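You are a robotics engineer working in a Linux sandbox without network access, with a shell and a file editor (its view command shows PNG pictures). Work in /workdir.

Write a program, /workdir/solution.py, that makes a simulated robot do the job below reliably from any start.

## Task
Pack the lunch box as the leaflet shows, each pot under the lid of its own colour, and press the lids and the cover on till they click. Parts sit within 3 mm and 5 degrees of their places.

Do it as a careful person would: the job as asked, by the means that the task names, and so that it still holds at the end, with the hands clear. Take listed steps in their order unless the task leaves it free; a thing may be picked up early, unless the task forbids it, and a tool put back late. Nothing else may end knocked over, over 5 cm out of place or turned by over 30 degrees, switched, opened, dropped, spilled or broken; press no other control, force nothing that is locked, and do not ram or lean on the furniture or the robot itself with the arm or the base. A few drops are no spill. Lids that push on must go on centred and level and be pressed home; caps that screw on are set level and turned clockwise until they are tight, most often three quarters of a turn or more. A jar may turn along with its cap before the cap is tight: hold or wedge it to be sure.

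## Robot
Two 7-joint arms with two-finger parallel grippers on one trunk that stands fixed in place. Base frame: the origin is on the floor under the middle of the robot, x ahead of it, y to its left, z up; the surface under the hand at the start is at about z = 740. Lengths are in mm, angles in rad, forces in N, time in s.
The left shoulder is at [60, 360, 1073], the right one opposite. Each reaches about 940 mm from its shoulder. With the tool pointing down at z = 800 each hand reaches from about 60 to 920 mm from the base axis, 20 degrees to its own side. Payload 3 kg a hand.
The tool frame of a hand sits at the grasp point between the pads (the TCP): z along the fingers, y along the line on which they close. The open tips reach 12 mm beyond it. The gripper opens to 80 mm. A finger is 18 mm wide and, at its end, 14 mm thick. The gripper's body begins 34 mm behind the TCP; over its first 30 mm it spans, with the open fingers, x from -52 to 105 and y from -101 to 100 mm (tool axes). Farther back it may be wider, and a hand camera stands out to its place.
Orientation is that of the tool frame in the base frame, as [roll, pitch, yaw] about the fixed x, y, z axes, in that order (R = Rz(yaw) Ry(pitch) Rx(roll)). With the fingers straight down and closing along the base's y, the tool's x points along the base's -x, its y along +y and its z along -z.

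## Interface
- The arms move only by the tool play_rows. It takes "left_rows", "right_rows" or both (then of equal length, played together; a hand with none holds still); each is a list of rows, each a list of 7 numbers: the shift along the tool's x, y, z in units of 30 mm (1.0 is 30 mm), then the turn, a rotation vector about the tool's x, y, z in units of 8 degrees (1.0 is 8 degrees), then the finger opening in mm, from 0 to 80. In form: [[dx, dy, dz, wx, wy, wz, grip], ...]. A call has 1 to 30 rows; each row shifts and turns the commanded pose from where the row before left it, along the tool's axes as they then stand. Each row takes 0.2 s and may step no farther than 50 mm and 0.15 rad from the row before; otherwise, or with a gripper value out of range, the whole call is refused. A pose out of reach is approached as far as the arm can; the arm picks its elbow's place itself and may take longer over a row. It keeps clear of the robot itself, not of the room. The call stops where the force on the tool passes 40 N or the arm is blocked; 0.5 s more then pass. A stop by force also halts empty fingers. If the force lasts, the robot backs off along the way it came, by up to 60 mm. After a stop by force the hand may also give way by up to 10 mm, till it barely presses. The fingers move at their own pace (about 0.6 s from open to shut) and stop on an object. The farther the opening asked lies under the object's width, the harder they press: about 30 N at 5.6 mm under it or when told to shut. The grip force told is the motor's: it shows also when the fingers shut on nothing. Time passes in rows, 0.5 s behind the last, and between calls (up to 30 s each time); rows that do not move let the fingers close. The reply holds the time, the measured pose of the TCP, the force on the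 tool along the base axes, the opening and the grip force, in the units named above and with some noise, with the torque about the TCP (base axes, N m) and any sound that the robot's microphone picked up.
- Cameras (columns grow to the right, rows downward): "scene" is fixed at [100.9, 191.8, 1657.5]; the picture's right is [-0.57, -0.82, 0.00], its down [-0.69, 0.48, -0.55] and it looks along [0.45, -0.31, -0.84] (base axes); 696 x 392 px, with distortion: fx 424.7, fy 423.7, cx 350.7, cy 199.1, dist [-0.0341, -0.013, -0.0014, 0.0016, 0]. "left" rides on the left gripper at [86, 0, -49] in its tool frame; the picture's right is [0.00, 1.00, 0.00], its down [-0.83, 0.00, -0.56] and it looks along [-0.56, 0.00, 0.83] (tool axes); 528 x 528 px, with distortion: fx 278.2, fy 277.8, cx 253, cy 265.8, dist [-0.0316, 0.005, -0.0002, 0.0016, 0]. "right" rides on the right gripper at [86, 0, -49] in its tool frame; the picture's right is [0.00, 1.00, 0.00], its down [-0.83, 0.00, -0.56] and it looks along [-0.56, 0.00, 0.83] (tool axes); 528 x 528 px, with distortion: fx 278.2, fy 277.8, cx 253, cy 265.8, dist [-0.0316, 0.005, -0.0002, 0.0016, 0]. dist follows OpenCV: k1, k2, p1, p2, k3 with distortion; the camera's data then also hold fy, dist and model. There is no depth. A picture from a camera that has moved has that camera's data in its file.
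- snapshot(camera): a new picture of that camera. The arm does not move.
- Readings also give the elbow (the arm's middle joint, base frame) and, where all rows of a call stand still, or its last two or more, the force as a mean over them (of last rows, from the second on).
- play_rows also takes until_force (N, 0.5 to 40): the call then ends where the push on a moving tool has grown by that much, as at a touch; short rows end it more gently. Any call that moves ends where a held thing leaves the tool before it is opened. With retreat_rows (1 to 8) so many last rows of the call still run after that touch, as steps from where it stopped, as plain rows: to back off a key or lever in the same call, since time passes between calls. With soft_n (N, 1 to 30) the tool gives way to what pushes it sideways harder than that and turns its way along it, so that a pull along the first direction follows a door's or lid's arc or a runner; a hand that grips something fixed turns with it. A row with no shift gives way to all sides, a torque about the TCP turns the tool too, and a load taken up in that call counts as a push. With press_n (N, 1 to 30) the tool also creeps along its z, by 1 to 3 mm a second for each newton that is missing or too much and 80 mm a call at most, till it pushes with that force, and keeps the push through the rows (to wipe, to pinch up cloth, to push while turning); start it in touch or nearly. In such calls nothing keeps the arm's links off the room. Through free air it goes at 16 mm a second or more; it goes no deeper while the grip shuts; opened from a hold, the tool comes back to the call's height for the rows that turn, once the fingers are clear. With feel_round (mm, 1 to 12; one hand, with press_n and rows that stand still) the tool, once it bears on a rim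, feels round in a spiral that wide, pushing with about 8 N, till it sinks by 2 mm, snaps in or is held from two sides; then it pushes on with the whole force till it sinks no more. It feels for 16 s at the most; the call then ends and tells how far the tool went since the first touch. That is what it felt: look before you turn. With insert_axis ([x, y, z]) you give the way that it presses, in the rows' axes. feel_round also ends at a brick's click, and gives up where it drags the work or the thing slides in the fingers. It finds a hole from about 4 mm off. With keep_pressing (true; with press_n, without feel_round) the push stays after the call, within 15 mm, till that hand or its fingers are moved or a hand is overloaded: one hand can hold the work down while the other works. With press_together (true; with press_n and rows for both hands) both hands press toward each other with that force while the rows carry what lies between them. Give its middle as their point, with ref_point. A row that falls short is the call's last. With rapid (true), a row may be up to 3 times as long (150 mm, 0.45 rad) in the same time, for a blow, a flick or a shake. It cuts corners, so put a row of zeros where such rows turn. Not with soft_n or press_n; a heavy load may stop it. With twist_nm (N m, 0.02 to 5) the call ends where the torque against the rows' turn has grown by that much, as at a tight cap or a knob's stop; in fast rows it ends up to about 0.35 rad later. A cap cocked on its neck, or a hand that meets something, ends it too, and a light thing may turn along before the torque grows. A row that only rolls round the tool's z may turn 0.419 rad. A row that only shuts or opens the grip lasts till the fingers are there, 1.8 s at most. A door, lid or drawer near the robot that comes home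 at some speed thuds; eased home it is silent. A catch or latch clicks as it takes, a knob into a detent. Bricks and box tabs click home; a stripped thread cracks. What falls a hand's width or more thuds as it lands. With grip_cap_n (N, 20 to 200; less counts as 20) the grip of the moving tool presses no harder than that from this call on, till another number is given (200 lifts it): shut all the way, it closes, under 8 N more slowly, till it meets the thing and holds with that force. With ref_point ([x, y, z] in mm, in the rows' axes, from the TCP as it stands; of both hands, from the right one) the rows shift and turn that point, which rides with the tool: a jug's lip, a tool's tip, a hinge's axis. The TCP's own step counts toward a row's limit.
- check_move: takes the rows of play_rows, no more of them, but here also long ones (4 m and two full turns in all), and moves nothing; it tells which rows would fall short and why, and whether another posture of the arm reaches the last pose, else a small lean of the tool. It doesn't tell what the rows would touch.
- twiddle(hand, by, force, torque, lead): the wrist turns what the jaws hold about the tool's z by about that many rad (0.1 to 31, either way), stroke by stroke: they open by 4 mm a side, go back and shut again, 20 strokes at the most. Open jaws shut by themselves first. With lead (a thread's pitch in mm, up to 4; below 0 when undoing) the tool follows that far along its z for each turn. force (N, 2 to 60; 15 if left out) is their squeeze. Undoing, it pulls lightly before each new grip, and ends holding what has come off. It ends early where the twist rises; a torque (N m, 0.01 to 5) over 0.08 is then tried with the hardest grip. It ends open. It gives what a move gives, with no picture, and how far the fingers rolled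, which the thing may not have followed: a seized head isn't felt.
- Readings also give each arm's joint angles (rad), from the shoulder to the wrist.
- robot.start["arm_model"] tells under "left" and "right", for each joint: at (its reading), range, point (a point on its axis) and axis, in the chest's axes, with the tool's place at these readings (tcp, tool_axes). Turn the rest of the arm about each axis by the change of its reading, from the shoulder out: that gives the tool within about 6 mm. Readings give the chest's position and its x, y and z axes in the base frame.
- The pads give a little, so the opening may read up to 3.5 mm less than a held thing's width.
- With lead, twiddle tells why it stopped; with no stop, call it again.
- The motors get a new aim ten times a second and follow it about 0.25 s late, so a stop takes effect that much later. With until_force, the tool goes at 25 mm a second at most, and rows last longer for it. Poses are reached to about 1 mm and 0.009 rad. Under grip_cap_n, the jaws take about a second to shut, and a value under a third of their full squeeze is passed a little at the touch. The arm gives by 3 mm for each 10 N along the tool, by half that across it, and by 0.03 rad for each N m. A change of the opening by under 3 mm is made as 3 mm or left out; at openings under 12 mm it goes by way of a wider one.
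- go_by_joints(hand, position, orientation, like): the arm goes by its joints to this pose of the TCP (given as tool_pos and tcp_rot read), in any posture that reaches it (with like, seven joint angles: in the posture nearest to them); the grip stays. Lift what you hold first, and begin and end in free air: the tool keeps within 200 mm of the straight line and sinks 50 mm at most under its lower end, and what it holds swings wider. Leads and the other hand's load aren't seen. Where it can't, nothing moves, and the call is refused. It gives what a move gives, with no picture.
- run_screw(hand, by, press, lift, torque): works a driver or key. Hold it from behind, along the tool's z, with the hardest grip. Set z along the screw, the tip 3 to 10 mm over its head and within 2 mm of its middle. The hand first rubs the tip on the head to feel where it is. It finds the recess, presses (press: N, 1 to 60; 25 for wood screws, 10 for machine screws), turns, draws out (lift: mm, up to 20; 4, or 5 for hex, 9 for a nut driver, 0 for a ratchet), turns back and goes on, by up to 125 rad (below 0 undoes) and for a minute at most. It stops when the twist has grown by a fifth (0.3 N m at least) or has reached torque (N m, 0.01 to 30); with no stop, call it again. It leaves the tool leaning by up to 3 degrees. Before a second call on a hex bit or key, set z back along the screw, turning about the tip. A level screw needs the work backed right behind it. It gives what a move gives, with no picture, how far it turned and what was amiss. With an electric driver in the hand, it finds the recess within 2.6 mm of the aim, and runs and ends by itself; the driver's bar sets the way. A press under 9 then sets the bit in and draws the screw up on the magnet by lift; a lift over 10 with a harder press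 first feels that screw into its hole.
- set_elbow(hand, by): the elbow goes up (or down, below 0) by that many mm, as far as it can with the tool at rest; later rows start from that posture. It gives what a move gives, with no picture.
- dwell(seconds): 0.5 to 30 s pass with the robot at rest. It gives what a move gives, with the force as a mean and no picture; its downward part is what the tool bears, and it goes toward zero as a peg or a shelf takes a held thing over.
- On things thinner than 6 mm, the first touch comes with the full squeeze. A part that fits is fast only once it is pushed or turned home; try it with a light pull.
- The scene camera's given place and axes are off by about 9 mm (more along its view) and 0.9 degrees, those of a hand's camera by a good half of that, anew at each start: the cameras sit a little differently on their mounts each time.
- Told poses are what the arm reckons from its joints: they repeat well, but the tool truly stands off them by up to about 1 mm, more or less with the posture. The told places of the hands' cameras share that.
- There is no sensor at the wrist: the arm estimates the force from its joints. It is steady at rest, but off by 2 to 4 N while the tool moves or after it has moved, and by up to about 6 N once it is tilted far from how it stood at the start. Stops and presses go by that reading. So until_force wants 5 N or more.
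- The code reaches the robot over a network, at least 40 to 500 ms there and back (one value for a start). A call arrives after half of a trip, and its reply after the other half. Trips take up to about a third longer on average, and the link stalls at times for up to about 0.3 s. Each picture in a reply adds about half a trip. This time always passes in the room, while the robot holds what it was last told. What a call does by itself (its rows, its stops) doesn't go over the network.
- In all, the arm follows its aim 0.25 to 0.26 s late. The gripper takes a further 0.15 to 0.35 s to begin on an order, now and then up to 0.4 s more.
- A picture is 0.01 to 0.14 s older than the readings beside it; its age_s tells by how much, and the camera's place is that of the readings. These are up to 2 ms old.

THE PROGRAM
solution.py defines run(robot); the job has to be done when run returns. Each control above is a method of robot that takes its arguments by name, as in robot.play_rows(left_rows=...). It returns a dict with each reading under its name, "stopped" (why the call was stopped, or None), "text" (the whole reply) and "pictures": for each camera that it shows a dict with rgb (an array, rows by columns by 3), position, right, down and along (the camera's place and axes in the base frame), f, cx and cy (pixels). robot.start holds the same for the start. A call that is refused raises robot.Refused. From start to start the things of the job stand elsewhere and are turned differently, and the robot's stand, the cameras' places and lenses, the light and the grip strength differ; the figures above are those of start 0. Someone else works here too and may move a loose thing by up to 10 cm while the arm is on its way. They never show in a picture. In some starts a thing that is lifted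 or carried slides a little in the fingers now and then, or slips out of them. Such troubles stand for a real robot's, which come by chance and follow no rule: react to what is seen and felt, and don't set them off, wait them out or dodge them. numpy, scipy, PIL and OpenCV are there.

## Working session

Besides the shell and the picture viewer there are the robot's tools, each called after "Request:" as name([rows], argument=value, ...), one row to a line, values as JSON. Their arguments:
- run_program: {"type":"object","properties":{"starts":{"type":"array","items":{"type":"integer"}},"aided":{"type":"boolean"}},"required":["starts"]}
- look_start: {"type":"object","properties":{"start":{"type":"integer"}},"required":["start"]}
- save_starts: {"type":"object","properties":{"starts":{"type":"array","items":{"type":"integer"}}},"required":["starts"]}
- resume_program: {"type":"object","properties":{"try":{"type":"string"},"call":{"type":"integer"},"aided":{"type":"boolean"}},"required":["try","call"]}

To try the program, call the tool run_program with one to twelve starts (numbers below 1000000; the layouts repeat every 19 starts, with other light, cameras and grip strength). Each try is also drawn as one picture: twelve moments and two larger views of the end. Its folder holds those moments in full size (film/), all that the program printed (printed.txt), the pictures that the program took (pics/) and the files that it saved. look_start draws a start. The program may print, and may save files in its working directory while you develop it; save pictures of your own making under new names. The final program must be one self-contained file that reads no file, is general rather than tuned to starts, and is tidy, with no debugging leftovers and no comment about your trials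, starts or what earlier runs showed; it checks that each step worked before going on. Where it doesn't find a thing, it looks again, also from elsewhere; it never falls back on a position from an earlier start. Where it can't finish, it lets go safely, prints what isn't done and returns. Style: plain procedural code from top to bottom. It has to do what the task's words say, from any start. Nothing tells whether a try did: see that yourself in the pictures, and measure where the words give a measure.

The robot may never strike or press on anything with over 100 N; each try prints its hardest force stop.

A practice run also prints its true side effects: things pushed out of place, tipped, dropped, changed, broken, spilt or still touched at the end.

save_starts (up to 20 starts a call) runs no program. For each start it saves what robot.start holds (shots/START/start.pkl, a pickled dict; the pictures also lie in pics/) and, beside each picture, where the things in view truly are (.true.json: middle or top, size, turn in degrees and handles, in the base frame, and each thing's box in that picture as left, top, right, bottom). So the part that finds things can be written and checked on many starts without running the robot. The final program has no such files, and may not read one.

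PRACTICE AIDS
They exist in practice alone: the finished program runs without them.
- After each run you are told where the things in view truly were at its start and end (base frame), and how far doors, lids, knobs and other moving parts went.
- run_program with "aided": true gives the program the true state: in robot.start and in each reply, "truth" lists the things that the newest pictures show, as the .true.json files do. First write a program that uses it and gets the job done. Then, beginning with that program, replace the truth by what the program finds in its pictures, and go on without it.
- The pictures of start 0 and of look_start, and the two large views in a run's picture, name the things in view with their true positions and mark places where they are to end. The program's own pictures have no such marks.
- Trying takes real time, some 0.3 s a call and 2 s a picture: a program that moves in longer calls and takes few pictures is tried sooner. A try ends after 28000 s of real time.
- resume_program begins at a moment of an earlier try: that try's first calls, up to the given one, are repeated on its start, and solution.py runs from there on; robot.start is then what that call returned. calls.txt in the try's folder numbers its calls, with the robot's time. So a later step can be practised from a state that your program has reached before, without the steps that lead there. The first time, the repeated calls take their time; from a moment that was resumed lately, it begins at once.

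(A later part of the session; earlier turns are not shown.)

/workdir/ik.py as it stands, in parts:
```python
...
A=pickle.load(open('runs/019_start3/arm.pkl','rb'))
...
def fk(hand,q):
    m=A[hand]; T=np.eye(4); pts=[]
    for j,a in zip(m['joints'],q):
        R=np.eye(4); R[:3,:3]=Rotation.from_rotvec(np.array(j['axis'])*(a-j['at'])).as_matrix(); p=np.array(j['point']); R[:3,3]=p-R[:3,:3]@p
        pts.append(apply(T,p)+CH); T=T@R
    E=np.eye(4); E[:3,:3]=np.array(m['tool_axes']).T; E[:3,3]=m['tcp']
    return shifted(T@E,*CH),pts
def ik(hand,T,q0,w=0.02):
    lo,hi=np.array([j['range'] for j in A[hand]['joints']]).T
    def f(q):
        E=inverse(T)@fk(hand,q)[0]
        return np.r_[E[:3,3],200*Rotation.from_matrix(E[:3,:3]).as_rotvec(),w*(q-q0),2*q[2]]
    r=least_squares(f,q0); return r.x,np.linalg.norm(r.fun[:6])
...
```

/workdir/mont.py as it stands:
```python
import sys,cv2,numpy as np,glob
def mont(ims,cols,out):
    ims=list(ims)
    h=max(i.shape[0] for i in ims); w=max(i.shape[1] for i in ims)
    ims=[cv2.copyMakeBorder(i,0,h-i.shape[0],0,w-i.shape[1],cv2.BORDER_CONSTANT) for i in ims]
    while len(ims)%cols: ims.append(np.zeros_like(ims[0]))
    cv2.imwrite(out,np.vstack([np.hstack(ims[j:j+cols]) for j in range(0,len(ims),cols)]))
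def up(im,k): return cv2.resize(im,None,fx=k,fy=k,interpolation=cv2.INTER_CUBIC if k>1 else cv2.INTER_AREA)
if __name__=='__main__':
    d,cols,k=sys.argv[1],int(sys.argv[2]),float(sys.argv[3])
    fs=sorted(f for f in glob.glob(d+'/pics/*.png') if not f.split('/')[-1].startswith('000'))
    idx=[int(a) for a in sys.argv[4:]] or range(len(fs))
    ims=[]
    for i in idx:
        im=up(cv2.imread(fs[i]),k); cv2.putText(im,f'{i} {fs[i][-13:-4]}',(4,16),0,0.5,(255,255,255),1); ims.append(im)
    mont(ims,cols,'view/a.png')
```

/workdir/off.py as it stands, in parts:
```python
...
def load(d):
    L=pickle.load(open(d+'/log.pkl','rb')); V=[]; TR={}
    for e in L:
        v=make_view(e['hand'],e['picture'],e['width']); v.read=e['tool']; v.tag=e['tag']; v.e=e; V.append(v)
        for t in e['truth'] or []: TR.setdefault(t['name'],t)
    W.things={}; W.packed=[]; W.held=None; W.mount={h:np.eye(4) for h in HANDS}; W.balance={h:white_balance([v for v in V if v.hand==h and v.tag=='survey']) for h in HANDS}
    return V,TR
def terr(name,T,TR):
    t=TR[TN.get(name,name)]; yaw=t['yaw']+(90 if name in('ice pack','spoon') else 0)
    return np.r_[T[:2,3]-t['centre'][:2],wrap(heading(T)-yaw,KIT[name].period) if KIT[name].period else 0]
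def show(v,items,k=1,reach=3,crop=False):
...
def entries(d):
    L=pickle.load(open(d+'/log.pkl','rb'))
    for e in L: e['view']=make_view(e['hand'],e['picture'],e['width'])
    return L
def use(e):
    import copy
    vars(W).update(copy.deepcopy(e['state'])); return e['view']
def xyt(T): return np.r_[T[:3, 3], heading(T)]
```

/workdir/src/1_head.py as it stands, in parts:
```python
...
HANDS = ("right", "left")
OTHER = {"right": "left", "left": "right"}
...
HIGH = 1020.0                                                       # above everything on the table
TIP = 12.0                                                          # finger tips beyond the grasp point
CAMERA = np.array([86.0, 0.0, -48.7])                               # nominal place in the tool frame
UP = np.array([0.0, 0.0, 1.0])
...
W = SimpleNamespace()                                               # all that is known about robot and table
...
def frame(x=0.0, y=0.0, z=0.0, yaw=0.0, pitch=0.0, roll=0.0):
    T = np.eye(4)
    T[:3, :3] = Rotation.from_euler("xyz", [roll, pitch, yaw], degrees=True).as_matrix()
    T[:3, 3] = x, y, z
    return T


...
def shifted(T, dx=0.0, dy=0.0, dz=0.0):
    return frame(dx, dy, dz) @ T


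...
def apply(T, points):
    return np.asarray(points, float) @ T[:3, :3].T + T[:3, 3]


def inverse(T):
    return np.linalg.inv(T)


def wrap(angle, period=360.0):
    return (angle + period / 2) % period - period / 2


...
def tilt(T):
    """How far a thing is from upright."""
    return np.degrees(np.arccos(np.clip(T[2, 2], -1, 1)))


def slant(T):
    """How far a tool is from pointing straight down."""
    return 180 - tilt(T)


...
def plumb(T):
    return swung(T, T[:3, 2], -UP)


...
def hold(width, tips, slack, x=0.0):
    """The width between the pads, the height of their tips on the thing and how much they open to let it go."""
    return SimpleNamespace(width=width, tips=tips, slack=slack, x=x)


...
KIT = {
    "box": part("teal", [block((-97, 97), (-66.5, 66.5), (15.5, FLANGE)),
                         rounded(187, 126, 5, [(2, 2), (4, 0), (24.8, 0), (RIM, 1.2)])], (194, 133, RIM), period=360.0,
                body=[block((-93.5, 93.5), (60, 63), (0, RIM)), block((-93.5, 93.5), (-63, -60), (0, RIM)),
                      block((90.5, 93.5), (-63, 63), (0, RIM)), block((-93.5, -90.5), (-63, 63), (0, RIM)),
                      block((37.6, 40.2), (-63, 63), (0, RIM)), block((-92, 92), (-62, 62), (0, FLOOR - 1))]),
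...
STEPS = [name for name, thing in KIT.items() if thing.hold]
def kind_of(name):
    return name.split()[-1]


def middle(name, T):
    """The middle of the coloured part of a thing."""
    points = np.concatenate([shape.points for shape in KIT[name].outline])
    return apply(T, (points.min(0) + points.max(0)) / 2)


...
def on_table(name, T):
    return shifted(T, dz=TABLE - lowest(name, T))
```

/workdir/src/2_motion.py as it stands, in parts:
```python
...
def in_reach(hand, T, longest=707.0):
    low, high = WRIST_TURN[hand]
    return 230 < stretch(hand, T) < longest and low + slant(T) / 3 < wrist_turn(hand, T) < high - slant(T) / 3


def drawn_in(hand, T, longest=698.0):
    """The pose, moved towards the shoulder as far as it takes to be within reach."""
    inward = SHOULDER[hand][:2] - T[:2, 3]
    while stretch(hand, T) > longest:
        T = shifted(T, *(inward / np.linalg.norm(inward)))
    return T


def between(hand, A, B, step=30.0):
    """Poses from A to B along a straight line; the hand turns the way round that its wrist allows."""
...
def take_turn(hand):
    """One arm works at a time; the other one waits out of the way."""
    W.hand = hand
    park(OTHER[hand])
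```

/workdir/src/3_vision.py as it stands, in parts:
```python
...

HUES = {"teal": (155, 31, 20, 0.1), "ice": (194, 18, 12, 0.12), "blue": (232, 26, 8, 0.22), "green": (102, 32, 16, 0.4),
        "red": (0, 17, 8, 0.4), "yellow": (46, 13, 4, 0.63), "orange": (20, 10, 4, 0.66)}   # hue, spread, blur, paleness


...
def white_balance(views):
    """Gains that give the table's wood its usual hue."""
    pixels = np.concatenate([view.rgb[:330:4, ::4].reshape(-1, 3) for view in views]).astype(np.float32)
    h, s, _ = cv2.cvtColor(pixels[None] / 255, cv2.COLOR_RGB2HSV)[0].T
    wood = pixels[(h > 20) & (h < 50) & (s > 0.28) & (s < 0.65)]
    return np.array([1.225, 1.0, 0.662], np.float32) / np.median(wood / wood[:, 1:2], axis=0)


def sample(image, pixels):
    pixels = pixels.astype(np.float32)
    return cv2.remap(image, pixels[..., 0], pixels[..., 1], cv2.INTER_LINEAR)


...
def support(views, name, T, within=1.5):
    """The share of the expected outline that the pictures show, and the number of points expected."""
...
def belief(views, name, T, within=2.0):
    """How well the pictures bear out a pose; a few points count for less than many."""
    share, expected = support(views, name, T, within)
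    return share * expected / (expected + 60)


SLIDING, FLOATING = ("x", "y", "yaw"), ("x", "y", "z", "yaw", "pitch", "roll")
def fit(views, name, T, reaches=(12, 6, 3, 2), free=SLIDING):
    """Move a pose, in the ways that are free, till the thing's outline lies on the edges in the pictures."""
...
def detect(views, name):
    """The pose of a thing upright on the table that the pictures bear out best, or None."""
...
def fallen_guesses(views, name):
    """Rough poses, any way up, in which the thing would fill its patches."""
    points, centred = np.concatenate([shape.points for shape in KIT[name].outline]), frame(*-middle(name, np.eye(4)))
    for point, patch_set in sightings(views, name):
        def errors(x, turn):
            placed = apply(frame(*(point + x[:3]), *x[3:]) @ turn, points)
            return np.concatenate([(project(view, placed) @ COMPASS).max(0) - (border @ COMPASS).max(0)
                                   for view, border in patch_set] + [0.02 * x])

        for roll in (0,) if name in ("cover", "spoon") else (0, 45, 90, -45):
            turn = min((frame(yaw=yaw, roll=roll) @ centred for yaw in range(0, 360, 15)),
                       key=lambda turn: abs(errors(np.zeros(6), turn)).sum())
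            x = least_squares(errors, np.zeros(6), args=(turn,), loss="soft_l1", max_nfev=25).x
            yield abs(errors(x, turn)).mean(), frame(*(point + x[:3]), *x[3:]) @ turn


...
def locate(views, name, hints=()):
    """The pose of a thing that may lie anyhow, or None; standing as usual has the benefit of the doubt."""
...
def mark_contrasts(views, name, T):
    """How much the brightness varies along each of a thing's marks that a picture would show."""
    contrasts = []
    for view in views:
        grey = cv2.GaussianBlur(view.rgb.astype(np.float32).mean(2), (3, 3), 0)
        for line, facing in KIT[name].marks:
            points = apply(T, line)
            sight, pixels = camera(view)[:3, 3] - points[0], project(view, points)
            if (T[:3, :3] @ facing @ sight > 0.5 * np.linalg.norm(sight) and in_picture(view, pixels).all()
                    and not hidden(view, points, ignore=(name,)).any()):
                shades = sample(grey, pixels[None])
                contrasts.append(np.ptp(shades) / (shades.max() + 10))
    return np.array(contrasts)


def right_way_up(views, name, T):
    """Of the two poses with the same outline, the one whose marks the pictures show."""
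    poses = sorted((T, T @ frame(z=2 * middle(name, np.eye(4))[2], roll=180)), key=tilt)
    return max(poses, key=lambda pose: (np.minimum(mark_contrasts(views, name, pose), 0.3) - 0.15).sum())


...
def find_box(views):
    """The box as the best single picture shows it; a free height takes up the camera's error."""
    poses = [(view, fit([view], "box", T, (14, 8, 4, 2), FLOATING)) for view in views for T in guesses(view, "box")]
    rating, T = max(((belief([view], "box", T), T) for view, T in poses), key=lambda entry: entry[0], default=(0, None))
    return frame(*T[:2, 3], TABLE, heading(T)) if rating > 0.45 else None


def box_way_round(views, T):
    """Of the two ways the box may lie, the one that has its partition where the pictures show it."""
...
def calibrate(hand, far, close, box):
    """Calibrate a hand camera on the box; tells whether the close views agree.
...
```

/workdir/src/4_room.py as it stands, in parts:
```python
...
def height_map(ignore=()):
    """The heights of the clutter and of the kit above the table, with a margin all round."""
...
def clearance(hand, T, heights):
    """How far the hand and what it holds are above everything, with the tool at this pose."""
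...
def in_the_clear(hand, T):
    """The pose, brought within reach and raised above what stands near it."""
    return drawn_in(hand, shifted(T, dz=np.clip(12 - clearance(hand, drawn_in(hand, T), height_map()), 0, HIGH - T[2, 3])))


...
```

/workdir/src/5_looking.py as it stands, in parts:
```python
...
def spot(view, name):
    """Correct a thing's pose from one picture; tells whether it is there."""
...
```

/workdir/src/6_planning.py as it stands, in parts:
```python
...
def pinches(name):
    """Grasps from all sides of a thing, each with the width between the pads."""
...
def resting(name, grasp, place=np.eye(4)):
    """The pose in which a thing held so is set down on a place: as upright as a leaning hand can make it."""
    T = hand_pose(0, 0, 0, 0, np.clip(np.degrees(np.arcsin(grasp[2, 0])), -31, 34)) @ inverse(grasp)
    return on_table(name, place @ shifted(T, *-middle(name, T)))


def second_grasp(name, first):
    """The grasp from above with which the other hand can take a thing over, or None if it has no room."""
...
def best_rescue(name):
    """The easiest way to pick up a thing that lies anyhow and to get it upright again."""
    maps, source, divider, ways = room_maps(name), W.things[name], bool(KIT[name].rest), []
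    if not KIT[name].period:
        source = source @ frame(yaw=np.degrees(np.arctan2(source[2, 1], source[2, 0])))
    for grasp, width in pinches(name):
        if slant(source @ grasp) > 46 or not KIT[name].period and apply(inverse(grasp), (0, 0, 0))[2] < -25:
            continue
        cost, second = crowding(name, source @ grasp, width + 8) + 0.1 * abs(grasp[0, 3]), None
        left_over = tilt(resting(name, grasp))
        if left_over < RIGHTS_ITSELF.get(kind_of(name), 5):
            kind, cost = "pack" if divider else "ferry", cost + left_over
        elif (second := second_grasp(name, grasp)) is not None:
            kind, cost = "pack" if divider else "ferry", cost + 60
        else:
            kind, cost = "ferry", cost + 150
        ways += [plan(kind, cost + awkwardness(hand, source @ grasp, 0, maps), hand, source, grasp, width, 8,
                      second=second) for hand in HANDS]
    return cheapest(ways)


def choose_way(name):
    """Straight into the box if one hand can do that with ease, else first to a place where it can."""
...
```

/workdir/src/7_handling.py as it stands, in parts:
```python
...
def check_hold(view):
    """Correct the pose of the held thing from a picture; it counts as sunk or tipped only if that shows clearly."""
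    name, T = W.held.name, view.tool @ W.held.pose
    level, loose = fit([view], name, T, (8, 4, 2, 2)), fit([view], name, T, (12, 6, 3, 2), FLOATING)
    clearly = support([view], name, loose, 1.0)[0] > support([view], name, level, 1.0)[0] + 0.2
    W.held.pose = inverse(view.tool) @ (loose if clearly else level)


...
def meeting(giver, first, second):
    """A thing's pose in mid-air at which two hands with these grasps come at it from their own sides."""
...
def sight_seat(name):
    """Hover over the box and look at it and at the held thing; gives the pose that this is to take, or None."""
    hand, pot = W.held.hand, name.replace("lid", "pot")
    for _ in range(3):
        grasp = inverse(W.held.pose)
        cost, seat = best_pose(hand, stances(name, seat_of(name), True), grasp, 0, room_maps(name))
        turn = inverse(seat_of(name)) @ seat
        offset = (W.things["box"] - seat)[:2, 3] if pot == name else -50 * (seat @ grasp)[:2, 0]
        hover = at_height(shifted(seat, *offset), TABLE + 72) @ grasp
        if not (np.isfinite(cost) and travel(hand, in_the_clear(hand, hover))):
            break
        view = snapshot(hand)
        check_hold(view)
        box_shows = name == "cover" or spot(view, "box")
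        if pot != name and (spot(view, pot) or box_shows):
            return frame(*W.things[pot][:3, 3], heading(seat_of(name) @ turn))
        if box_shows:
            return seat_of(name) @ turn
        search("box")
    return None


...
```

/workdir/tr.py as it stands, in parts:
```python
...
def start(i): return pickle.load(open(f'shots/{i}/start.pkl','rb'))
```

```bash
cd /workdir && python3 - <<'EOF'
def sub(path, a, b):
    s=open(path).read(); assert s.count(a)==1,(path,a,s.count(a)); open(path,'w').write(s.replace(a,b))
sub('src/6_planning.py','''        if slant(source @ grasp) > 46 or not KIT[name].period and apply(inverse(grasp), (0, 0, 0))[2] < -25:
''','''        if slant(source @ grasp) > 46 or apply(inverse(grasp), KIT[name].corners)[:, 2].min() < PALM + 2:
''')
sub('src/1_head.py','''TIP = 12.0                                                          # finger tips beyond the grasp point
''','''TIP, PALM = 12.0, -34.0                                             # along the tool, from the grasp point
''')
sub('src/7_handling.py','''    for _ in range(3):
        grasp = inverse(W.held.pose)
''','''    for _ in range(3):
        take_turn(hand)
        grasp = inverse(W.held.pose)
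''')
sub('src/3_vision.py','''HUES = {"teal": (155, 31, 20, 0.1), "ice": (194, 18, 12, 0.12), "blue": (232, 26, 8, 0.22), "green": (102, 32, 16, 0.4),
        "red": (0, 17, 8, 0.4), "yellow": (46, 13, 4, 0.63), "orange": (20, 10, 4, 0.66)}   # hue, spread, blur, paleness
''','''HUES = {"teal": (155, 31, 20, 0.1), "ice": (194, 18, 12, 0.12), "blue": (232, 26, 8, 0.22),   # hue, its spread and
        "green": (102, 32, 16, 0.4), "red": (0, 17, 8, 0.4), "yellow": (46, 13, 4, 0.63),     # blur, least saturation
        "orange": (20, 10, 4, 0.66)}
''')
sub('src/4_room.py','''    return drawn_in(hand, shifted(T, dz=np.clip(12 - clearance(hand, drawn_in(hand, T), height_map()), 0, HIGH - T[2, 3])))
''','''    lift = 12 - clearance(hand, drawn_in(hand, T), height_map())
    return drawn_in(hand, shifted(T, dz=np.clip(lift, 0, HIGH - T[2, 3])))
''')
EOF
cat > t26.py <<'EOF'
from off import *
for d in sys.argv[1:]:
    t0=time.time(); L=entries(d); V=[e['view'] for e in L]; TR={}
    for e in L[:21]:
        for t in e['truth'] or []: TR.setdefault(t['name'],t)
    use(L[0]); views=V[:9]; W.things={}; W.mount={h:np.eye(4) for h in HANDS}
    W.balance = {hand: white_balance([view for view in views if view.hand == hand]) for hand in HANDS}
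    box=find_box(views)
    if box is None: print(d,'NO BOX'); continue
    e=terr('box',box,TR); e[2]=wrap(e[2],180); print(d,'box',e)
    if 'circle' not in L[9]['tag']: continue
    W.things['box']=box
    close={'right':V[9:15],'left':V[15:21]}
    for h in HANDS:
        ok=calibrate(h,[v for v in views if v.hand==h],close[h],box); e=terr('box',W.things['box'],TR); e[2]=wrap(e[2],180)
        print(' ',h,ok,e,np.array([support([v],'box',W.things['box'],2.5)[0] for v in close[h]]),'vs old',xyt(inverse(L[21]['state']['mount'][h])@W.mount[h]))
    W.things["box"] = box_way_round(close["right"] + close["left"], W.things["box"])
    out=[]
    for name in STEPS:
        T=detect(views,name)
        if T is None: out.append(name+' NONE'); continue
        W.things[name]=T; e=terr(name,T,TR); out.append('%s %.1f/%.0f(%.2f)'%(name[0]+name.split()[-1][0],np.hypot(*e[:2]),e[2],belief(views,name,T)))
    print('  ',' '.join(out),'%.0fs'%(time.time()-t0),flush=True)
EOF
(python3 t26.py runs/020_start{20,22,23,24,26,28} > /tmp/a.txt 2>&1 & python3 t26.py runs/020_start{29,30,31,32,33,37} > /tmp/b.txt 2>&1; wait); cat /tmp/a.txt /tmp/b.txt
```

```text
runs/020_start20 box [-4.47  0.35  0.54]
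  right True [ 1.18 -0.34  0.36] [0.99 0.99 1.   1.   0.99 1.  ] vs old [-0.  0.  0. -0.]
  left True [ 0.95 -0.28  0.48] [0.99 0.99 0.98 0.99 0.99 0.99] vs old [-0.03 -0.01  0.01  0.01]
   wd 1.1/0(0.62) od 1.7/0(0.62) rp 1.8/0(0.67) yp 1.5/0(0.74) gp 1.9/0(0.68) bp 1.5/0(0.79) rl 1.1/0(0.59) yl 1.3/0(0.75) gl 1.9/0(0.55) bl 1.4/0(0.68) ip 1.7/0(0.86) ss 1.6/0(0.72) cc 1.1/0(0.73) 11s
runs/020_start22 box [ 1.87 -4.62  0.02]
  right True [ 0.36 -0.2   0.06] [0.99 0.99 0.99 0.99 0.99 0.99] vs old [-0.01 -0.01 -0.01  0.  ]
  left True [ 0.25 -0.33 -0.05] [1.   0.99 0.99 0.99 0.99 0.99] vs old [-0.    0.   -0.02 -0.  ]
   wd 1.2/-0(0.62) od 1.3/0(0.61) rp 1.5/0(0.57) yp 1.4/0(0.66) gp 1.2/0(0.78) bp 1.2/0(0.80) rl 1.1/0(0.78) yl 1.4/0(0.68) gl 1.2/0(0.68) bl 1.9/0(0.58) ip 1.5/0(0.87) ss 2.3/0(0.73) cc 1.4/-0(0.76) 14s
runs/020_start23 box [-1.87 -0.6  -0.14]
runs/020_start24 box [ 2.28 -3.23  0.25]
  right True [-0.37  0.25  0.37] [0.99 0.99 0.98 1.   1.   0.99] vs old [-0.    0.    0.01 -0.  ]
  left True [0.81 0.27 0.35] [0.99 0.99 0.99 0.99 0.99 0.99] vs old [-0.01 -0.01  0.    0.  ]
   wd 0.7/0(0.76) od 0.2/0(0.77) rp 0.6/0(0.80) yp 0.4/0(0.78) gp 0.6/0(0.76) bp 0.6/0(0.62) rl 1.0/0(0.78) yl 0.6/0(0.72) gl 1.2/0(0.76) bl 0.8/0(0.70) ip 0.8/-0(0.86) ss 0.5/-0(0.72) cc 0.5/0(0.76) 15s
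runs/020_start26 box [-9.54  7.07  0.45]
  right True [ 0.12 -0.06  0.41] [1.   0.99 0.99 0.99 0.98 0.99] vs old [0.01 0.   0.01 0.  ]
  left True [0.49 0.45 0.39] [1.   0.99 1.   1.   0.99 1.  ] vs old [-0.01  0.    0.02  0.  ]
   wd 0.7/-0(0.71) od 1.1/-0(0.75) rp 1.1/0(0.72) yp 0.7/0(0.66) gp 1.6/0(0.73) bp 0.7/0(0.62) rl 1.0/0(0.75) yl 1.2/0(0.72) gl 1.1/0(0.77) bl 0.7/0(0.81) ip 0.7/0(0.85) ss 1.3/-0(0.69) cc 0.7/0(0.73) 13s
runs/020_start28 box [ 6.29  0.66 -0.12]
  right True [-0.84 -0.8   0.06] [0.99 1.   0.99 0.99 0.99 0.99] vs old [0.01 0.   0.01 0.  ]
  left True [-0.09 -1.48 -0.55] [0.99 0.99 0.99 0.99 1.   0.99] vs old [-0.02  0.01 -0.01 -0.01]
   wd 1.1/-0(0.59) od 1.5/-0(0.57) rp 1.0/0(0.75) yp 0.9/0(0.63) gp 1.2/0(0.73) bp 2.8/0(0.54) rl 0.5/0(0.77) yl 1.7/0(0.73) gl 2.0/0(0.53) bl 0.4/0(0.75) ip 1.3/1(0.82) ss 1.8/-0(0.69) cc 0.9/-0(0.77) 14s
runs/020_start29 box [-1.55 -0.85 -0.62]
  right True [ 0.9  -0.09 -0.35] [0.99 0.99 1.   0.99 0.99 1.  ] vs old [-0.    0.   -0.01  0.  ]
  left True [ 0.78 -0.04 -0.41] [0.99 0.99 0.99 0.99 0.99 0.99] vs old [ 0.   -0.01 -0.02  0.  ]
   wd 1.3/0(0.62) od 1.9/0(0.72) rp 1.6/0(0.79) yp 1.7/0(0.67) gp 2.2/0(0.62) bp 1.8/0(0.77) rl 1.2/0(0.71) yl 1.3/0(0.75) gl 1.8/0(0.73) bl 1.8/0(0.76) ip 1.4/-0(0.79) ss 2.1/-0(0.63) cc 1.6/-0(0.67) 15s
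runs/020_start30 box [ 1.85  1.55 -0.88]
runs/020_start31 box [-2.58 -5.72  0.73]
  right True [-0.48 -0.2  -0.03] [0.99 1.   1.   0.99 0.99 0.99] vs old [-0.01 -0.01  0.   -0.  ]
  left True [-0.49 -0.45  0.11] [1.   0.99 1.   0.99 0.99 1.  ] vs old [-0.01  0.   -0.    0.  ]
   wd 0.7/-0(0.61) od 0.1/-0(0.77) rp 0.4/0(0.67) yp 0.5/0(0.66) gp 0.5/0(0.60) bp 0.3/0(0.81) rl 0.8/0(0.51) yl 0.4/0(0.69) gl 0.2/0(0.81) bl 0.1/0(0.79) ip 0.9/-0(0.88) ss 1.3/-0(0.81) cc 0.2/-0(0.71) 14s
runs/020_start32 box [ 1.76 -4.52 -1.  ]
  right True [ 0.61 -1.   -0.08] [0.99 0.99 0.99 0.99 0.99 0.99] vs old [ 0.  0. -0. -0.]
  left True [ 0.01 -1.25  0.09] [0.99 0.92 0.99 1.   1.   1.  ] vs old [ 0.    0.01 -0.01  0.  ]
   wd 1.0/-0(0.68) od 1.3/-0(0.74) rp 1.2/0(0.72) yp 1.9/0(0.66) gp 1.5/0(0.66) bp 1.6/0(0.66) rl 1.2/0(0.78) yl 1.6/0(0.71) gl 1.8/0(0.60) bl 1.5/0(0.82) ip 1.2/-0(0.76) ss 1.3/0(0.75) cc 1.4/-1(0.73) 13s
runs/020_start33 box [ 0.68  0.96 -0.2 ]
  right True [ 0.51  0.22 -0.41] [0.99 0.99 0.99 0.99 0.99 0.99] vs old [ 0.   -0.    0.01  0.  ]
  left True [ 0.09 -0.55 -0.55] [0.99 0.99 0.99 0.99 0.99 0.99] vs old [-0.03 -0.03 -0.02  0.03]
   wd 1.1/0(0.73) od 1.1/0(0.76) rp 0.6/0(0.76) yp 0.2/0(0.81) gp 1.3/0(0.75) bp 0.7/0(0.78) rl 0.4/0(0.78) yl 0.8/0(0.69) gl 0.2/0(0.78) bl 1.8/0(0.75) ip 0.8/-0(0.85) ss 1.5/-0(0.77) cc 1.2/-0(0.66) 15s
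runs/020_start37 box [ 5.24 -7.76  0.1 ]
  right True [ 0.14 -0.57 -0.46] [0.98 0.98 0.98 0.99 0.99 0.99] vs old [-0.01 -0.   -0.01  0.  ]
  left True [ 0.42 -0.87 -0.4 ] [0.99 0.98 0.99 0.99 0.99 0.99] vs old [-0.    0.01 -0.   -0.01]
   wd 1.1/-0(0.73) od 0.6/-0(0.76) rp 1.5/0(0.81) yp 1.9/0(0.70) gp 1.4/0(0.76) bp 2.0/0(0.67) rl 1.3/0(0.73) yl 1.4/0(0.70) gl 1.3/0(0.54) bl 2.2/0(0.78) ip 1.0/-0(0.81) ss 0.9/-0(0.73) cc 1.1/0(0.73) 12s
```

```bash
cd /workdir && cat > t27.py <<'EOF'
from off import *
import collections
P=collections.defaultdict(list); H=collections.defaultdict(list); M=collections.defaultdict(list)
for k in sys.argv[1:]:
    L=entries(f'runs/020_start{k}')
    for i,e in enumerate(L):
        v=use(e)
        if W.held and e['tag'].endswith('insert') and e['width']>1 and abs(e['width']-KIT[W.held.name].hold.width)<3:
            name,T=W.held.name,v.tool@W.held.pose
            level, loose = fit([v], name, T, (8, 4, 2, 2)), fit([v], name, T, (12, 6, 3, 2), FLOATING)
            a,b=support([v], name, level, 1.0)[0],support([v], name, loose, 1.0)[0]
            H[kind_of(name)].append((round(b-a,2),round(a,2)))
            if b-a>0.15: print(k,i,name,round(a,2),round(b,2),xyt(inverse(T)@level),xyt(inverse(T)@loose),round(tilt(loose),1))
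        elif 'look_at_box' in e['tag'] and W.packed:
            spot(v,'box'); name=W.packed[-1]
            T=fit([v],name,W.things[name],(8,4,2,2)); P[name].append(round(support([v],name,T)[0],2))
    use(L[21]); views=[e['view'] for e in L[9:21]]
    for name in STEPS:
        if KIT[name].marks and name in W.things:
            T=W.things[name]; F=T @ frame(z=2 * middle(name, np.eye(4))[2], roll=180)
            a,b=mark_contrasts(views,name,T),mark_contrasts(views,name,F)
            if len(a)+len(b): M[name].append((np.median(a).round(2) if len(a) else None,len(a),np.median(b).round(2) if len(b) else None,len(b),int(tilt(right_way_up(views,name,T))>90)))
for n,v in P.items(): print(n,sorted(v)[:5])
for n,v in H.items(): print(n,len(v),sorted(v)[-4:],'min level',min(x[1] for x in v))
for n,v in M.items(): print(n,v)
EOF
sed -i 's/round(b-a,2),round(a,2)))/float(round(b-a,2)),float(round(a,2))))/; s/P\[name\].append(round(support(\[v\],name,T)\[0\],2))/P[name].append(float(round(support([v],name,T)[0],2)))/' t27.py; sed -i 's/np.median(a).round(2)/round(float(np.median(a)),2)/; s/np.median(b).round(2)/round(float(np.median(b)),2)/' t27.py
(python3 t27.py 20 22 24 26 28 > /tmp/a.txt 2>&1 & python3 t27.py 29 31 32 33 37 > /tmp/b.txt 2>&1; wait); cat /tmp/a.txt /tmp/b.txt
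```

```text
26 51 yellow lid 0.55 0.84 [-0.29  0.08  0.   -0.  ] [-0.88  0.    0.48  0.01] 1.8
white divider [0.99, 0.99, 1.0, 1.0, 1.0]
orange divider [0.97, 0.99, 1.0, 1.0]
red pot [0.75, 0.79, 0.84, 0.84]
yellow pot [0.93, 0.95, 0.99, 1.0]
green pot [0.87, 0.93, 0.94, 0.98]
blue pot [0.76, 0.94, 1.0, 1.0]
red lid [0.87, 0.9, 0.93, 0.98, 1.0]
yellow lid [0.93, 0.97, 0.99, 1.0]
green lid [0.83, 0.89, 0.9, 0.96]
blue lid [0.91, 0.91, 0.91, 0.92, 0.94]
ice pack [0.87, 0.88, 0.94, 0.95, 0.98]
spoon [0.61, 0.64, 0.69, 0.82, 0.82]
divider 13 [(0.01, 0.98), (0.01, 0.98), (0.01, 0.99), (0.02, 0.98)] min level 0.97
pot 16 [(0.01, 0.97), (0.03, 0.83), (0.04, 0.95), (0.06, 0.91)] min level 0.77
lid 18 [(0.02, 0.96), (0.04, 0.94), (0.08, 0.39), (0.29, 0.55)] min level 0.39
pack 4 [(-0.82, 0.93), (-0.81, 0.93), (-0.58, 0.67), (0.03, 0.97)] min level 0.67
spoon 4 [(-0.01, 0.84), (0.01, 0.88), (0.06, 0.75), (0.08, 0.91)] min level 0.75
cover 4 [(0.0, 1.0), (0.01, 0.99), (0.04, 0.96), (0.15, 0.7)] min level 0.7
yellow pot [(0.45, 29, None, 0, 0), (0.38, 16, None, 0, 0)]
green pot [(0.43, 7, None, 0, 0), (0.34, 50, None, 0, 0)]
white divider [(0.22, 3, None, 0, 0), (0.2, 3, 0.08, 3, 0), (0.09, 3, 0.07, 2, 0), (0.19, 6, None, 0, 0)]
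red pot [(0.42, 6, None, 0, 0), (0.5, 36, None, 0, 0)]
green lid [(None, 0, 0.02, 8, 0), (None, 0, 0.03, 24, 0), (None, 0, 0.02, 21, 0)]
red lid [(None, 0, 0.06, 13, 0), (None, 0, 0.03, 61, 0), (None, 0, 0.02, 2, 0)]
yellow lid [(None, 0, 0.02, 86, 0)]
orange divider [(0.07, 3, 0.03, 3, 0), (0.1, 6, 0.02, 6, 0)]
blue lid [(None, 0, 0.06, 30, 0), (None, 0, 0.03, 28, 0)]
29 41 red lid 0.29 0.98 [-0.18  0.11  0.   -0.  ] [ 0.16  0.02 -0.24  0.  ] 1.9
29 42 red lid 0.3 0.99 [ 0.07 -0.04 -0.    0.  ] [ 0.31 -0.04 -0.25 -0.  ] 1.9
29 43 red lid 0.14 0.97 [-0.23  0.01  0.   -0.  ] [ 0.09 -0.01 -0.22  0.03] 3.5
31 57 blue lid 0.14 1.0 [-2.52  0.01 -0.01 -0.  ] [-0.11 -0.03 -2.05 -0.  ] 0.2
32 46 red lid 0.64 0.84 [ 0.22  0.04 -0.   -0.  ] [-0.75  0.04  0.5   0.  ] 0.8
32 47 red lid 0.63 0.87 [ 0.11  0.01 -0.   -0.  ] [-0.9   0.02  0.53  0.  ] 0.7
white divider [0.99, 1.0, 1.0, 1.0, 1.0]
orange divider [0.96, 0.99, 0.99, 1.0, 1.0]
red pot [0.75, 0.76, 0.82, 0.89, 1.0]
yellow pot [0.84, 0.91, 0.94, 0.95, 0.96]
green pot [0.72, 0.74, 0.84, 0.89, 0.95]
blue pot [0.76, 0.77, 0.91, 0.94, 0.97]
red lid [0.93, 0.94, 0.96, 0.98, 0.99]
yellow lid [0.96, 0.99, 1.0, 1.0, 1.0]
green lid [0.75, 0.77, 0.85, 0.91, 0.92]
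blue lid [0.93, 0.93, 0.93, 0.95, 0.95]
ice pack [0.75, 0.96, 0.96, 0.98, 0.98]
spoon [0.72, 0.73, 0.74, 0.76, 0.77]
divider 13 [(0.0, 1.0), (0.0, 1.0), (0.0, 1.0), (0.01, 0.99)] min level 0.47
pot 20 [(0.01, 0.85), (0.01, 0.97), (0.02, 0.93), (0.05, 0.92)] min level 0.72
lid 34 [(0.69, 0.29), (0.69, 0.3), (0.83, 0.14), (0.86, 0.14)] min level 0.14
pack 5 [(-0.71, 0.95), (-0.58, 0.9), (-0.31, 0.99), (-0.18, 0.78)] min level 0.78
spoon 5 [(0.0, 0.97), (0.01, 0.93), (0.08, 0.83), (0.09, 0.91)] min level 0.83
cover 5 [(0.02, 0.98), (0.02, 0.98), (0.05, 0.83), (0.06, 0.79)] min level 0.79
white divider [(0.22, 3, 0.08, 2, 0), (0.22, 3, 0.07, 2, 0)]
red lid [(None, 0, 0.02, 48, 0), (None, 0, 0.03, 29, 0)]
green lid [(None, 0, 0.02, 81, 0), (None, 0, 0.04, 38, 0)]
red pot [(0.48, 12, None, 0, 0), (0.49, 12, None, 0, 0)]
blue pot [(0.21, 2, None, 0, 0), (0.16, 13, None, 0, 0)]
yellow lid [(None, 0, 0.02, 95, 0), (None, 0, 0.03, 38, 0), (None, 0, 0.03, 87, 0)]
blue lid [(None, 0, 0.04, 4, 0), (None, 0, 0.04, 33, 0), (None, 0, 0.02, 49, 0)]
green pot [(0.37, 10, None, 0, 0)]
```

```bash
cd /workdir && python3 - <<'EOF'
def sub(path, a, b):
    s=open(path).read(); assert s.count(a)==1,(path,a,s.count(a)); open(path,'w').write(s.replace(a,b))
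sub('src/7_handling.py','''    level, loose = fit([view], name, T, (8, 4, 2, 2)), fit([view], name, T, (12, 6, 3, 2), FLOATING)
    clearly = support([view], name, loose, 1.0)[0] > support([view], name, level, 1.0)[0] + 0.2
    W.held.pose = inverse(view.tool) @ (loose if clearly else level)
''','''    fits = [(fit([view], name, T, (8, 4, 2, 2)), 0.2)]
    fits += [(fit([view], name, T, reaches, FLOATING), 0.0) for reaches in ((12, 6, 3, 2), (5, 3, 2))]
    T, _ = max(fits, key=lambda entry: support([view], name, entry[0], 1.0)[0] + entry[1])
    W.held.pose = inverse(view.tool) @ T
''')
sub('src/3_vision.py','''    """How much the brightness varies along each of a thing's marks that a picture would show."""''','''    """How much the colour varies along each of a thing's marks that a picture would show."""''')
sub('src/3_vision.py','''        grey = cv2.GaussianBlur(view.rgb.astype(np.float32).mean(2), (3, 3), 0)''','''        image = cv2.GaussianBlur(view.rgb.astype(np.float32), (3, 3), 0)''')
sub('src/3_vision.py','''                shades = sample(grey, pixels[None])
                contrasts.append(np.ptp(shades) / (shades.max() + 10))''','''                shades = sample(image, pixels[None])[0]
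                contrasts.append(np.linalg.norm(np.ptp(shades, axis=0)) / (np.linalg.norm(shades.max(0)) + 15))''')
sub('src/3_vision.py','0.3) - 0.15).sum())','0.25) - 0.11).sum())')
EOF
cat > t28.py <<'EOF'
from off import *
L=entries('runs/020_start22')
for i in range(27,36): print(i,L[i]['tag'],[ (t['centre'],t['yaw'],t.get('tilt')) for t in L[i]['truth'] if t['name']=='orange divider'])
use(L[30]); W.things.pop('orange divider',None); W.held=None
views=[L[i]['view'] for i in (28,29,30,31)]
t0=time.time(); T=locate(views,'orange divider'); print(time.time()-t0)
print(T, middle('orange divider',T), belief(views,'orange divider',T))
F=T @ frame(z=32, roll=180)
print(mark_contrasts(views,'orange divider',T),mark_contrasts(views,'orange divider',F))
mont([show(v,[('orange divider',T)],1) for v in views],2,'view/a.png')
EOF
python3 t28.py
```

```text
27 take>approach>approach [([502.0, -341.0, 760.0], -89.0, 0)]
28 pack>insert [([533.0, -293.0, 742.0], -91.0, 90)]
29 take>approach>approach [([533.0, -293.0, 742.0], -91.0, 90)]
30 approach>approach>search [([533.0, -293.0, 742.0], -91.0, 90)]
31 approach>approach>search [([533.0, -293.0, 742.0], -91.0, 90)]
32 approach>search>survey [([533.0, -293.0, 742.0], -91.0, 90)]
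33 approach>search>survey [([533.0, -293.0, 742.0], -91.0, 90)]
34 approach>search>survey [([533.0, -293.0, 742.0], -91.0, 90)]
35 approach>search>survey [([533.0, -293.0, 742.0], -91.0, 90)]
2.4856295585632324
[[  -0.02    0.     -1.    549.22]
 [  -1.      0.      0.02 -294.02]
 [   0.      1.      0.    742.  ]
 [   0.      0.      0.      1.  ]] [ 533.23 -293.66  742.  ] 0.796078431372549
[0.07 0.09 0.09 0.06 0.07 0.06 0.01 0.01 0.01 0.01 0.01 0.01] [0.66 0.65 0.66 0.65 0.68 0.69 0.49 0.48 0.53 0.49 0.49 0.51]
```

View /workdir/view/a.png

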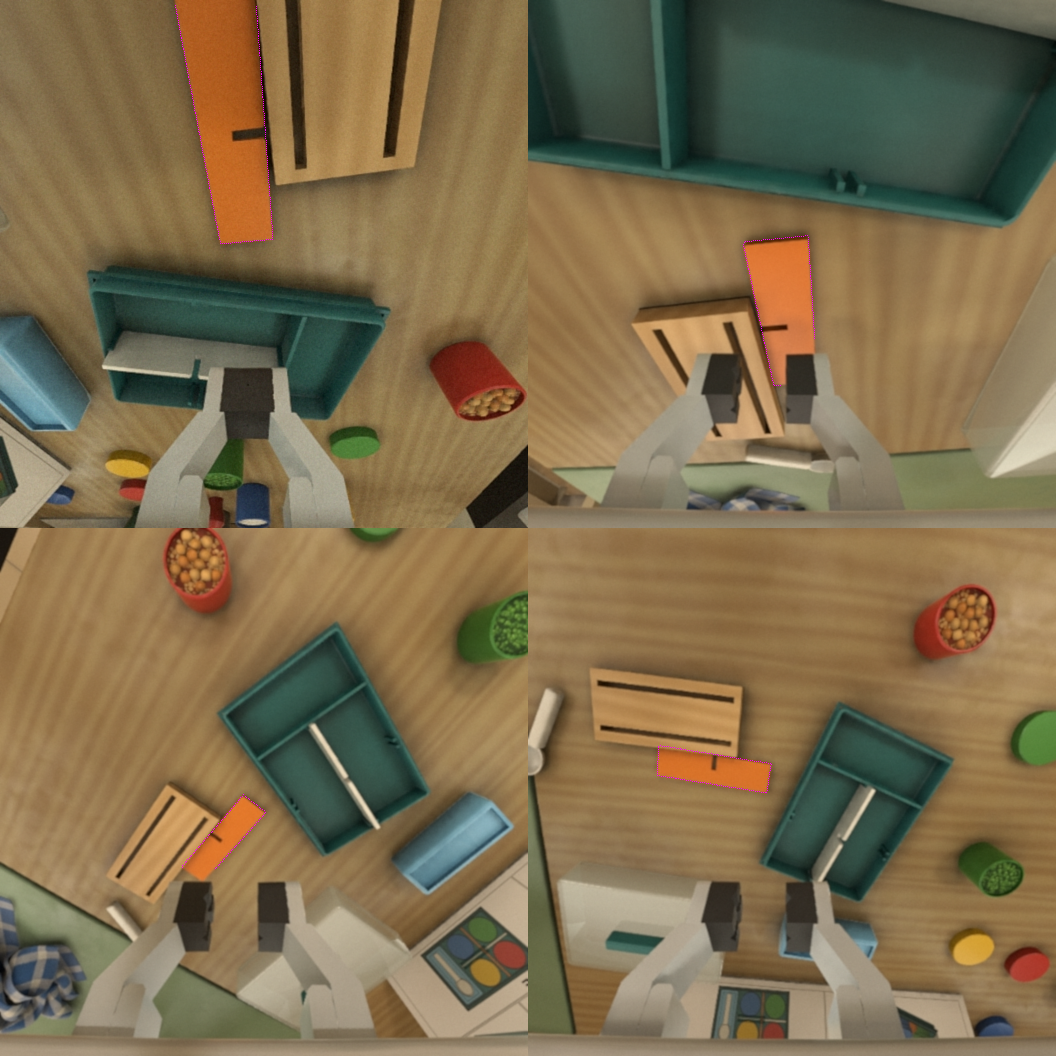

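```bash
cd /workdir && python3 - <<'EOF'
def sub(path, a, b):
    s=open(path).read(); assert s.count(a)==1,(path,a,s.count(a)); open(path,'w').write(s.replace(a,b))
sub('src/3_vision.py','''        for roll in (0,) if name in ("cover", "spoon") else (0, 45, 90, -45):''','''        for roll in {"cover": (0,), "spoon": (0, 90, 180, -90)}.get(name, (0, 45, 90, -45)):''')
EOF
cat > t29.py <<'EOF'
from ik import *
L=entries('runs/020_start22'); use(L[30]); W.held=None; W.failed=[]; W.clutter=pickle.load(open('runs/020_start22/states.pkl','rb'))[1]
for h in HANDS: print(h,np.array(A[h]['range']).T)
def track(hand,poses):
    q=np.array([j['at'] for j in A[hand]['joints']]); P=fk(hand,q)[0]; lo,hi=np.array(A[hand]['range']).T; worst=9; em=0
    for G in poses:
        for T in between(hand,P,G,60): q,e=ik(hand,T,q); worst=min(worst,(q-lo).min(),(hi-q).min()); em=max(em,e)
        P=G
    return q.round(2),round(worst,2),round(em,1)
def check(name,first,second):
    for giver in HANDS:
        T=meeting(giver,first,second); taker=OTHER[giver]
        for hand,g in ((giver,first),(taker,second)):
            tool=T@g; aside=shifted(plumb(tool),dy=170 if hand=='left' else -170)
            print('  ',giver[0],hand[0],tool[:3,3].round(),'z',tool[:3,2].round(2),'x',tool[:3,0].round(2),in_reach(hand,tool),*track(hand,[aside,tool]))
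for name,T in (('orange divider',frame(549.2,-294,742,-91,0,90)),('red lid',frame(450,-100,752,10,0,180)),('ice pack',frame(450,-100,774,10,0,180)),('red pot',frame(450,-100,764.5,10,0,90)),('red pot',frame(450,-100,782,10,0,180)),('spoon',frame(450,-100,752,10,0,180)),('ice pack',frame(450,-100,763.7,10,0,90)),('red lid',on_table('red lid',frame(450,-100,763.7,10,0,70)))):
    old=W.things.get(name); W.things[name]=T; t0=time.time(); w=choose_way(name)
    print(name,'tilt %.0f'%tilt(T),w.kind,w.hand,'cost %.0f'%w.cost,'w',w.width,'grasp',w.grasp[:3,3],'slant %.0f/%.0f'%(slant(w.grasp),slant(w.start@w.grasp)),'rest %.0f'%tilt(resting(name,w.grasp)),None if w.second is None else w.second[:3,3],'%.1fs'%(time.time()-t0))
    if w.second is not None and name!='red pot' and name!='spoon': check(name,w.grasp,w.second)
    W.things[name]=old
EOF
python3 t29.py
```

```text
right [[-2.86 -1.73 -2.86  0.1  -2.86 -0.58 -3.65]
 [ 2.86  1.73  2.86  3.04  2.86  3.12  2.08]]
left [[-2.86 -1.73 -2.86  0.1  -2.86 -0.58 -3.65]
 [ 2.86  1.73  2.86  3.04  2.86  3.12  2.08]]
orange divider tilt 90 pack right cost 65 w 32 grasp [48.5  9.7 16. ] slant 90/0 rest 90 [-29.5   0.   30. ] 0.0s
   r r [421.  -8. 868.] z [ 0.    0.71 -0.71] x [-1.  0. -0.] True [ 0.69  0.21  0.    2.46  1.71  0.58 -0.87] 0.32 0.0
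   r l [499.   8. 871.] z [ 0.   -0.71 -0.71] x [1. 0. 0.] True [ 0.58  0.33  0.    2.27  1.52  0.63 -3.89] -0.24 0.0
   l l [499.   8. 868.] z [-0.   -0.71 -0.71] x [ 1. -0. -0.] True [ 0.58  0.33  0.    2.27  1.52  0.63 -3.9 ] -0.25 0.0
   l r [421.  -8. 871.] z [-0.    0.71 -0.71] x [-1. -0.  0.] True [ 0.69  0.2   0.    2.46  1.7   0.58 -0.86] 0.32 0.0
red lid tilt 180 ferry left cost 61 w 55.5 grasp [ 0.  0. -1.] slant 180/0 rest 180 [ 0.  0. 14.] 0.4s
   r r [460.  -8. 919.] z [-0.  1.  0.] x [-0.71 -0.   -0.71] True [ 0.37  0.38  0.    2.42  1.92  1.45 -2.04] 0.43 0.0
   r l [460.   8. 919.] z [-0. -1.  0.] x [ 0.71 -0.   -0.71] True [ 0.37  0.38  0.    2.42  1.92  1.45 -3.61] 0.04 0.0
   l l [460.   8. 919.] z [ 0. -1.  0.] x [ 0.71  0.   -0.71] True [ 0.37  0.38  0.    2.42  1.92  1.45 -3.61] 0.04 0.0
   l r [460.  -8. 919.] z [0. 1. 0.] x [-0.71  0.   -0.71] True [ 0.37  0.38  0.    2.42  1.92  1.45 -2.04] 0.43 0.0
ice pack tilt 180 ferry right cost 61 w 47 grasp [-0. -0. -5.] slant 180/0 rest 180 [-0.  0. 39.] 0.0s
   r r [460. -22. 919.] z [0. 1. 0.] x [ 0.  0. -1.] True [ 0.34  0.37  0.    2.44  1.89  1.46 -2.82] 0.42 0.0
   r l [460.  22. 919.] z [ 0. -1.  0.] x [ 0. -0. -1.] True [ 0.34  0.37  0.    2.44  1.89  1.46 -2.82] 0.42 0.0
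   l l [460.  22. 919.] z [-0. -1.  0.] x [-0. -0. -1.] True [ 0.34  0.37  0.    2.44  1.89  1.46 -2.82] 0.42 0.0
   l r [460. -22. 919.] z [0. 1. 0.] x [ 0.  0. -1.] True [ 0.34  0.37  0.    2.44  1.89  1.46 -2.82] 0.42 0.0
red pot tilt 90 ferry right cost 42 w 49 grasp [ 5.2  0.  31. ] slant 60/30 rest 26 None 0.2s
red pot tilt 180 ferry left cost 60 w 49 grasp [ 0.  0. 22.] slant 180/0 rest 180 [-0.   0.  45.5] 0.3s
spoon tilt 180 ferry right cost 65 w 12 grasp [-38.92  -0.    -5.  ] slant 180/0 rest 180 [-3.   0.  18.5] 0.0s
ice pack tilt 90 ferry left cost 66 w 34 grasp [47.2 28.5 17. ] slant 90/0 rest 90 [-30.8   0.   39. ] 0.0s
   r r [421. -18. 872.] z [ 0.    0.71 -0.71] x [-1.  0. -0.] True [ 0.67  0.18  0.    2.48  1.69  0.59 -0.87] 0.31 0.0
   r l [499.  18. 867.] z [ 0.   -0.71 -0.71] x [1. 0. 0.] True [ 0.57  0.33  0.    2.28  1.52  0.64 -3.91] -0.26 0.0
   l l [499.  18. 872.] z [-0.   -0.71 -0.71] x [ 1. -0. -0.] True [ 0.57  0.31  0.    2.29  1.51  0.64 -3.9 ] -0.25 0.0
   l r [421. -18. 867.] z [-0.    0.71 -0.71] x [-1. -0.  0.] True [ 0.67  0.2   0.    2.47  1.7   0.59 -0.88] 0.31 0.0
red lid tilt 70 ferry right cost 22 w 55.5 grasp [ 4.82  0.   12.25] slant 40/30 rest 6 None 0.2smain:1122: RuntimeWarning: invalid value encountered in arcsin
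```

```bash
cd /workdir && sed -i 's/np.clip(np.degrees(np.arcsin(grasp\[2, 0\])), -31, 34)/np.degrees(np.arcsin(np.clip(grasp[2, 0], -0.52, 0.56)))/' src/6_planning.py && cat > t30.py <<'EOF'
from ik import *
def track(hand,poses):
    q=np.array([j['at'] for j in A[hand]['joints']]); P=fk(hand,q)[0]; lo,hi=np.array(A[hand]['range']).T; worst=9; em=0
    for G in poses:
        for T in between(hand,P,G,200)[::-3][::-1]: q,e=ik(hand,T,q); worst=min(worst,(q-lo).min(),(hi-q).min()); em=max(em,e)
        P=G
    return q.round(2),round(float(worst),2),round(em,1)
cases=[]
for name in ('orange divider','red lid'):
    for g,w in pinches(name):
        s=second_grasp(name,g)
        if s is not None and (name[0]=='o' and abs(slant(g)-90)<1 or name[0]=='r' and slant(g)>175): cases.append((name,g,s)); break
for x0,pitch,yaw in ((460,0,0),(460,25,0),(460,-25,0),(460,0,25),(460,0,-25),(520,0,25),(520,0,-25),(520,25,25),(520,25,-25),(560,0,0)):
    out=[]
    for name,first,second in cases:
        T=meeting('right',first,second); mid=apply(T,(first[:3,3]+second[:3,3])/2)
        T=frame(x0,0,mid[2],yaw,pitch)@frame(*-mid)@T
        for hand,g in (('right',first),('left',second)):
            tool=T@g; aside=shifted(plumb(tool),dy=170 if hand=='left' else -170); q,w,e=track(hand,[aside,tool])
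            out.append(f'{name[0]}{hand[0]} cam{tool[0,0]:+.1f} m{w:+.2f} q4 {q[3]:.1f} q6 {q[5]:.1f} q7 {q[6]:.1f}')
    print(x0,pitch,yaw,' | '.join(out),flush=True)
EOF
python3 t30.py
```

```text
460 0 0 or cam-1.0 m+0.32 q4 2.5 q6 0.6 q7 -0.9 | ol cam+1.0 m-0.24 q4 2.3 q6 0.6 q7 -3.9 | rr cam-0.7 m+0.44 q4 2.4 q6 1.4 q7 -2.0 | rl cam+0.7 m+0.04 q4 2.4 q6 1.4 q7 -3.6
460 25 0 or cam-0.9 m+0.33 q4 2.4 q6 0.9 q7 -0.3 | ol cam+0.9 m+0.22 q4 2.1 q6 1.0 q7 -3.4 | rr cam-0.9 m+0.44 q4 2.4 q6 1.4 q7 -1.6 | rl cam+0.3 m+0.44 q4 2.4 q6 1.4 q7 -3.2
460 -25 0 or cam-0.9 m+0.32 q4 2.5 q6 0.5 q7 -1.8 | ol cam+0.9 m-1.02 q4 2.3 q6 0.5 q7 -4.7 | rr cam-0.3 m+0.44 q4 2.4 q6 1.4 q7 -2.5 | rl cam+0.9 m-0.39 q4 2.4 q6 1.4 q7 -4.0
460 0 25 or cam-0.9 m+0.32 q4 2.4 q6 0.8 q7 -0.9 | ol cam+0.9 m-0.39 q4 2.3 q6 0.4 q7 -4.0 | rr cam-0.6 m+0.46 q4 2.1 q6 1.6 q7 -1.9 | rl cam+0.6 m-0.13 q4 2.6 q6 1.4 q7 -3.8
460 0 -25 or cam-0.9 m+0.35 q4 2.4 q6 0.3 q7 -1.1 | ol cam+0.9 m-0.25 q4 2.1 q6 0.9 q7 -3.9 | rr cam-0.6 m+0.35 q4 2.6 q6 1.4 q7 -2.2 | rl cam+0.6 m+0.19 q4 2.1 q6 1.6 q7 -3.5
520 0 25 or cam-0.9 m+0.50 q4 2.2 q6 0.9 q7 -0.8 | ol cam+0.9 m-0.24 q4 2.2 q6 0.4 q7 -3.9 | rr cam-0.6 m+0.64 q4 1.9 q6 1.6 q7 -1.8 | rl cam+0.6 m-0.06 q4 2.5 q6 1.3 q7 -3.7
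520 0 -25 or cam-0.9 m+0.52 q4 2.3 q6 0.3 q7 -0.9 | ol cam+0.9 m-0.19 q4 1.9 q6 1.0 q7 -3.8 | rr cam-0.6 m+0.43 q4 2.5 q6 1.3 q7 -2.1 | rl cam+0.6 m+0.27 q4 1.9 q6 1.6 q7 -3.4
520 25 25 or cam-0.8 m+0.51 q4 2.0 q6 1.3 q7 -0.3 | ol cam+0.8 m+0.26 q4 2.1 q6 0.7 q7 -3.4 | rr cam-0.9 m+0.64 q4 1.9 q6 1.6 q7 -1.4 | rl cam+0.3 m+0.37 q4 2.5 q6 1.3 q7 -3.3
520 25 -25 or cam-0.8 m+0.53 q4 2.3 q6 0.7 q7 -0.2 | ol cam+0.8 m+0.24 q4 1.6 q6 1.3 q7 -3.4 | rr cam-0.9 m+0.43 q4 2.5 q6 1.3 q7 -1.7 | rl cam+0.3 m+0.64 q4 1.9 q6 1.6 q7 -2.9
560 0 0 or cam-1.0 m+0.62 q4 2.2 q6 0.7 q7 -0.7 | ol cam+1.0 m-0.09 q4 2.0 q6 0.7 q7 -3.7 | rr cam-0.7 m+0.75 q4 2.1 q6 1.4 q7 -1.9 | rl cam+0.7 m+0.18 q4 2.1 q6 1.4 q7 -3.5
```

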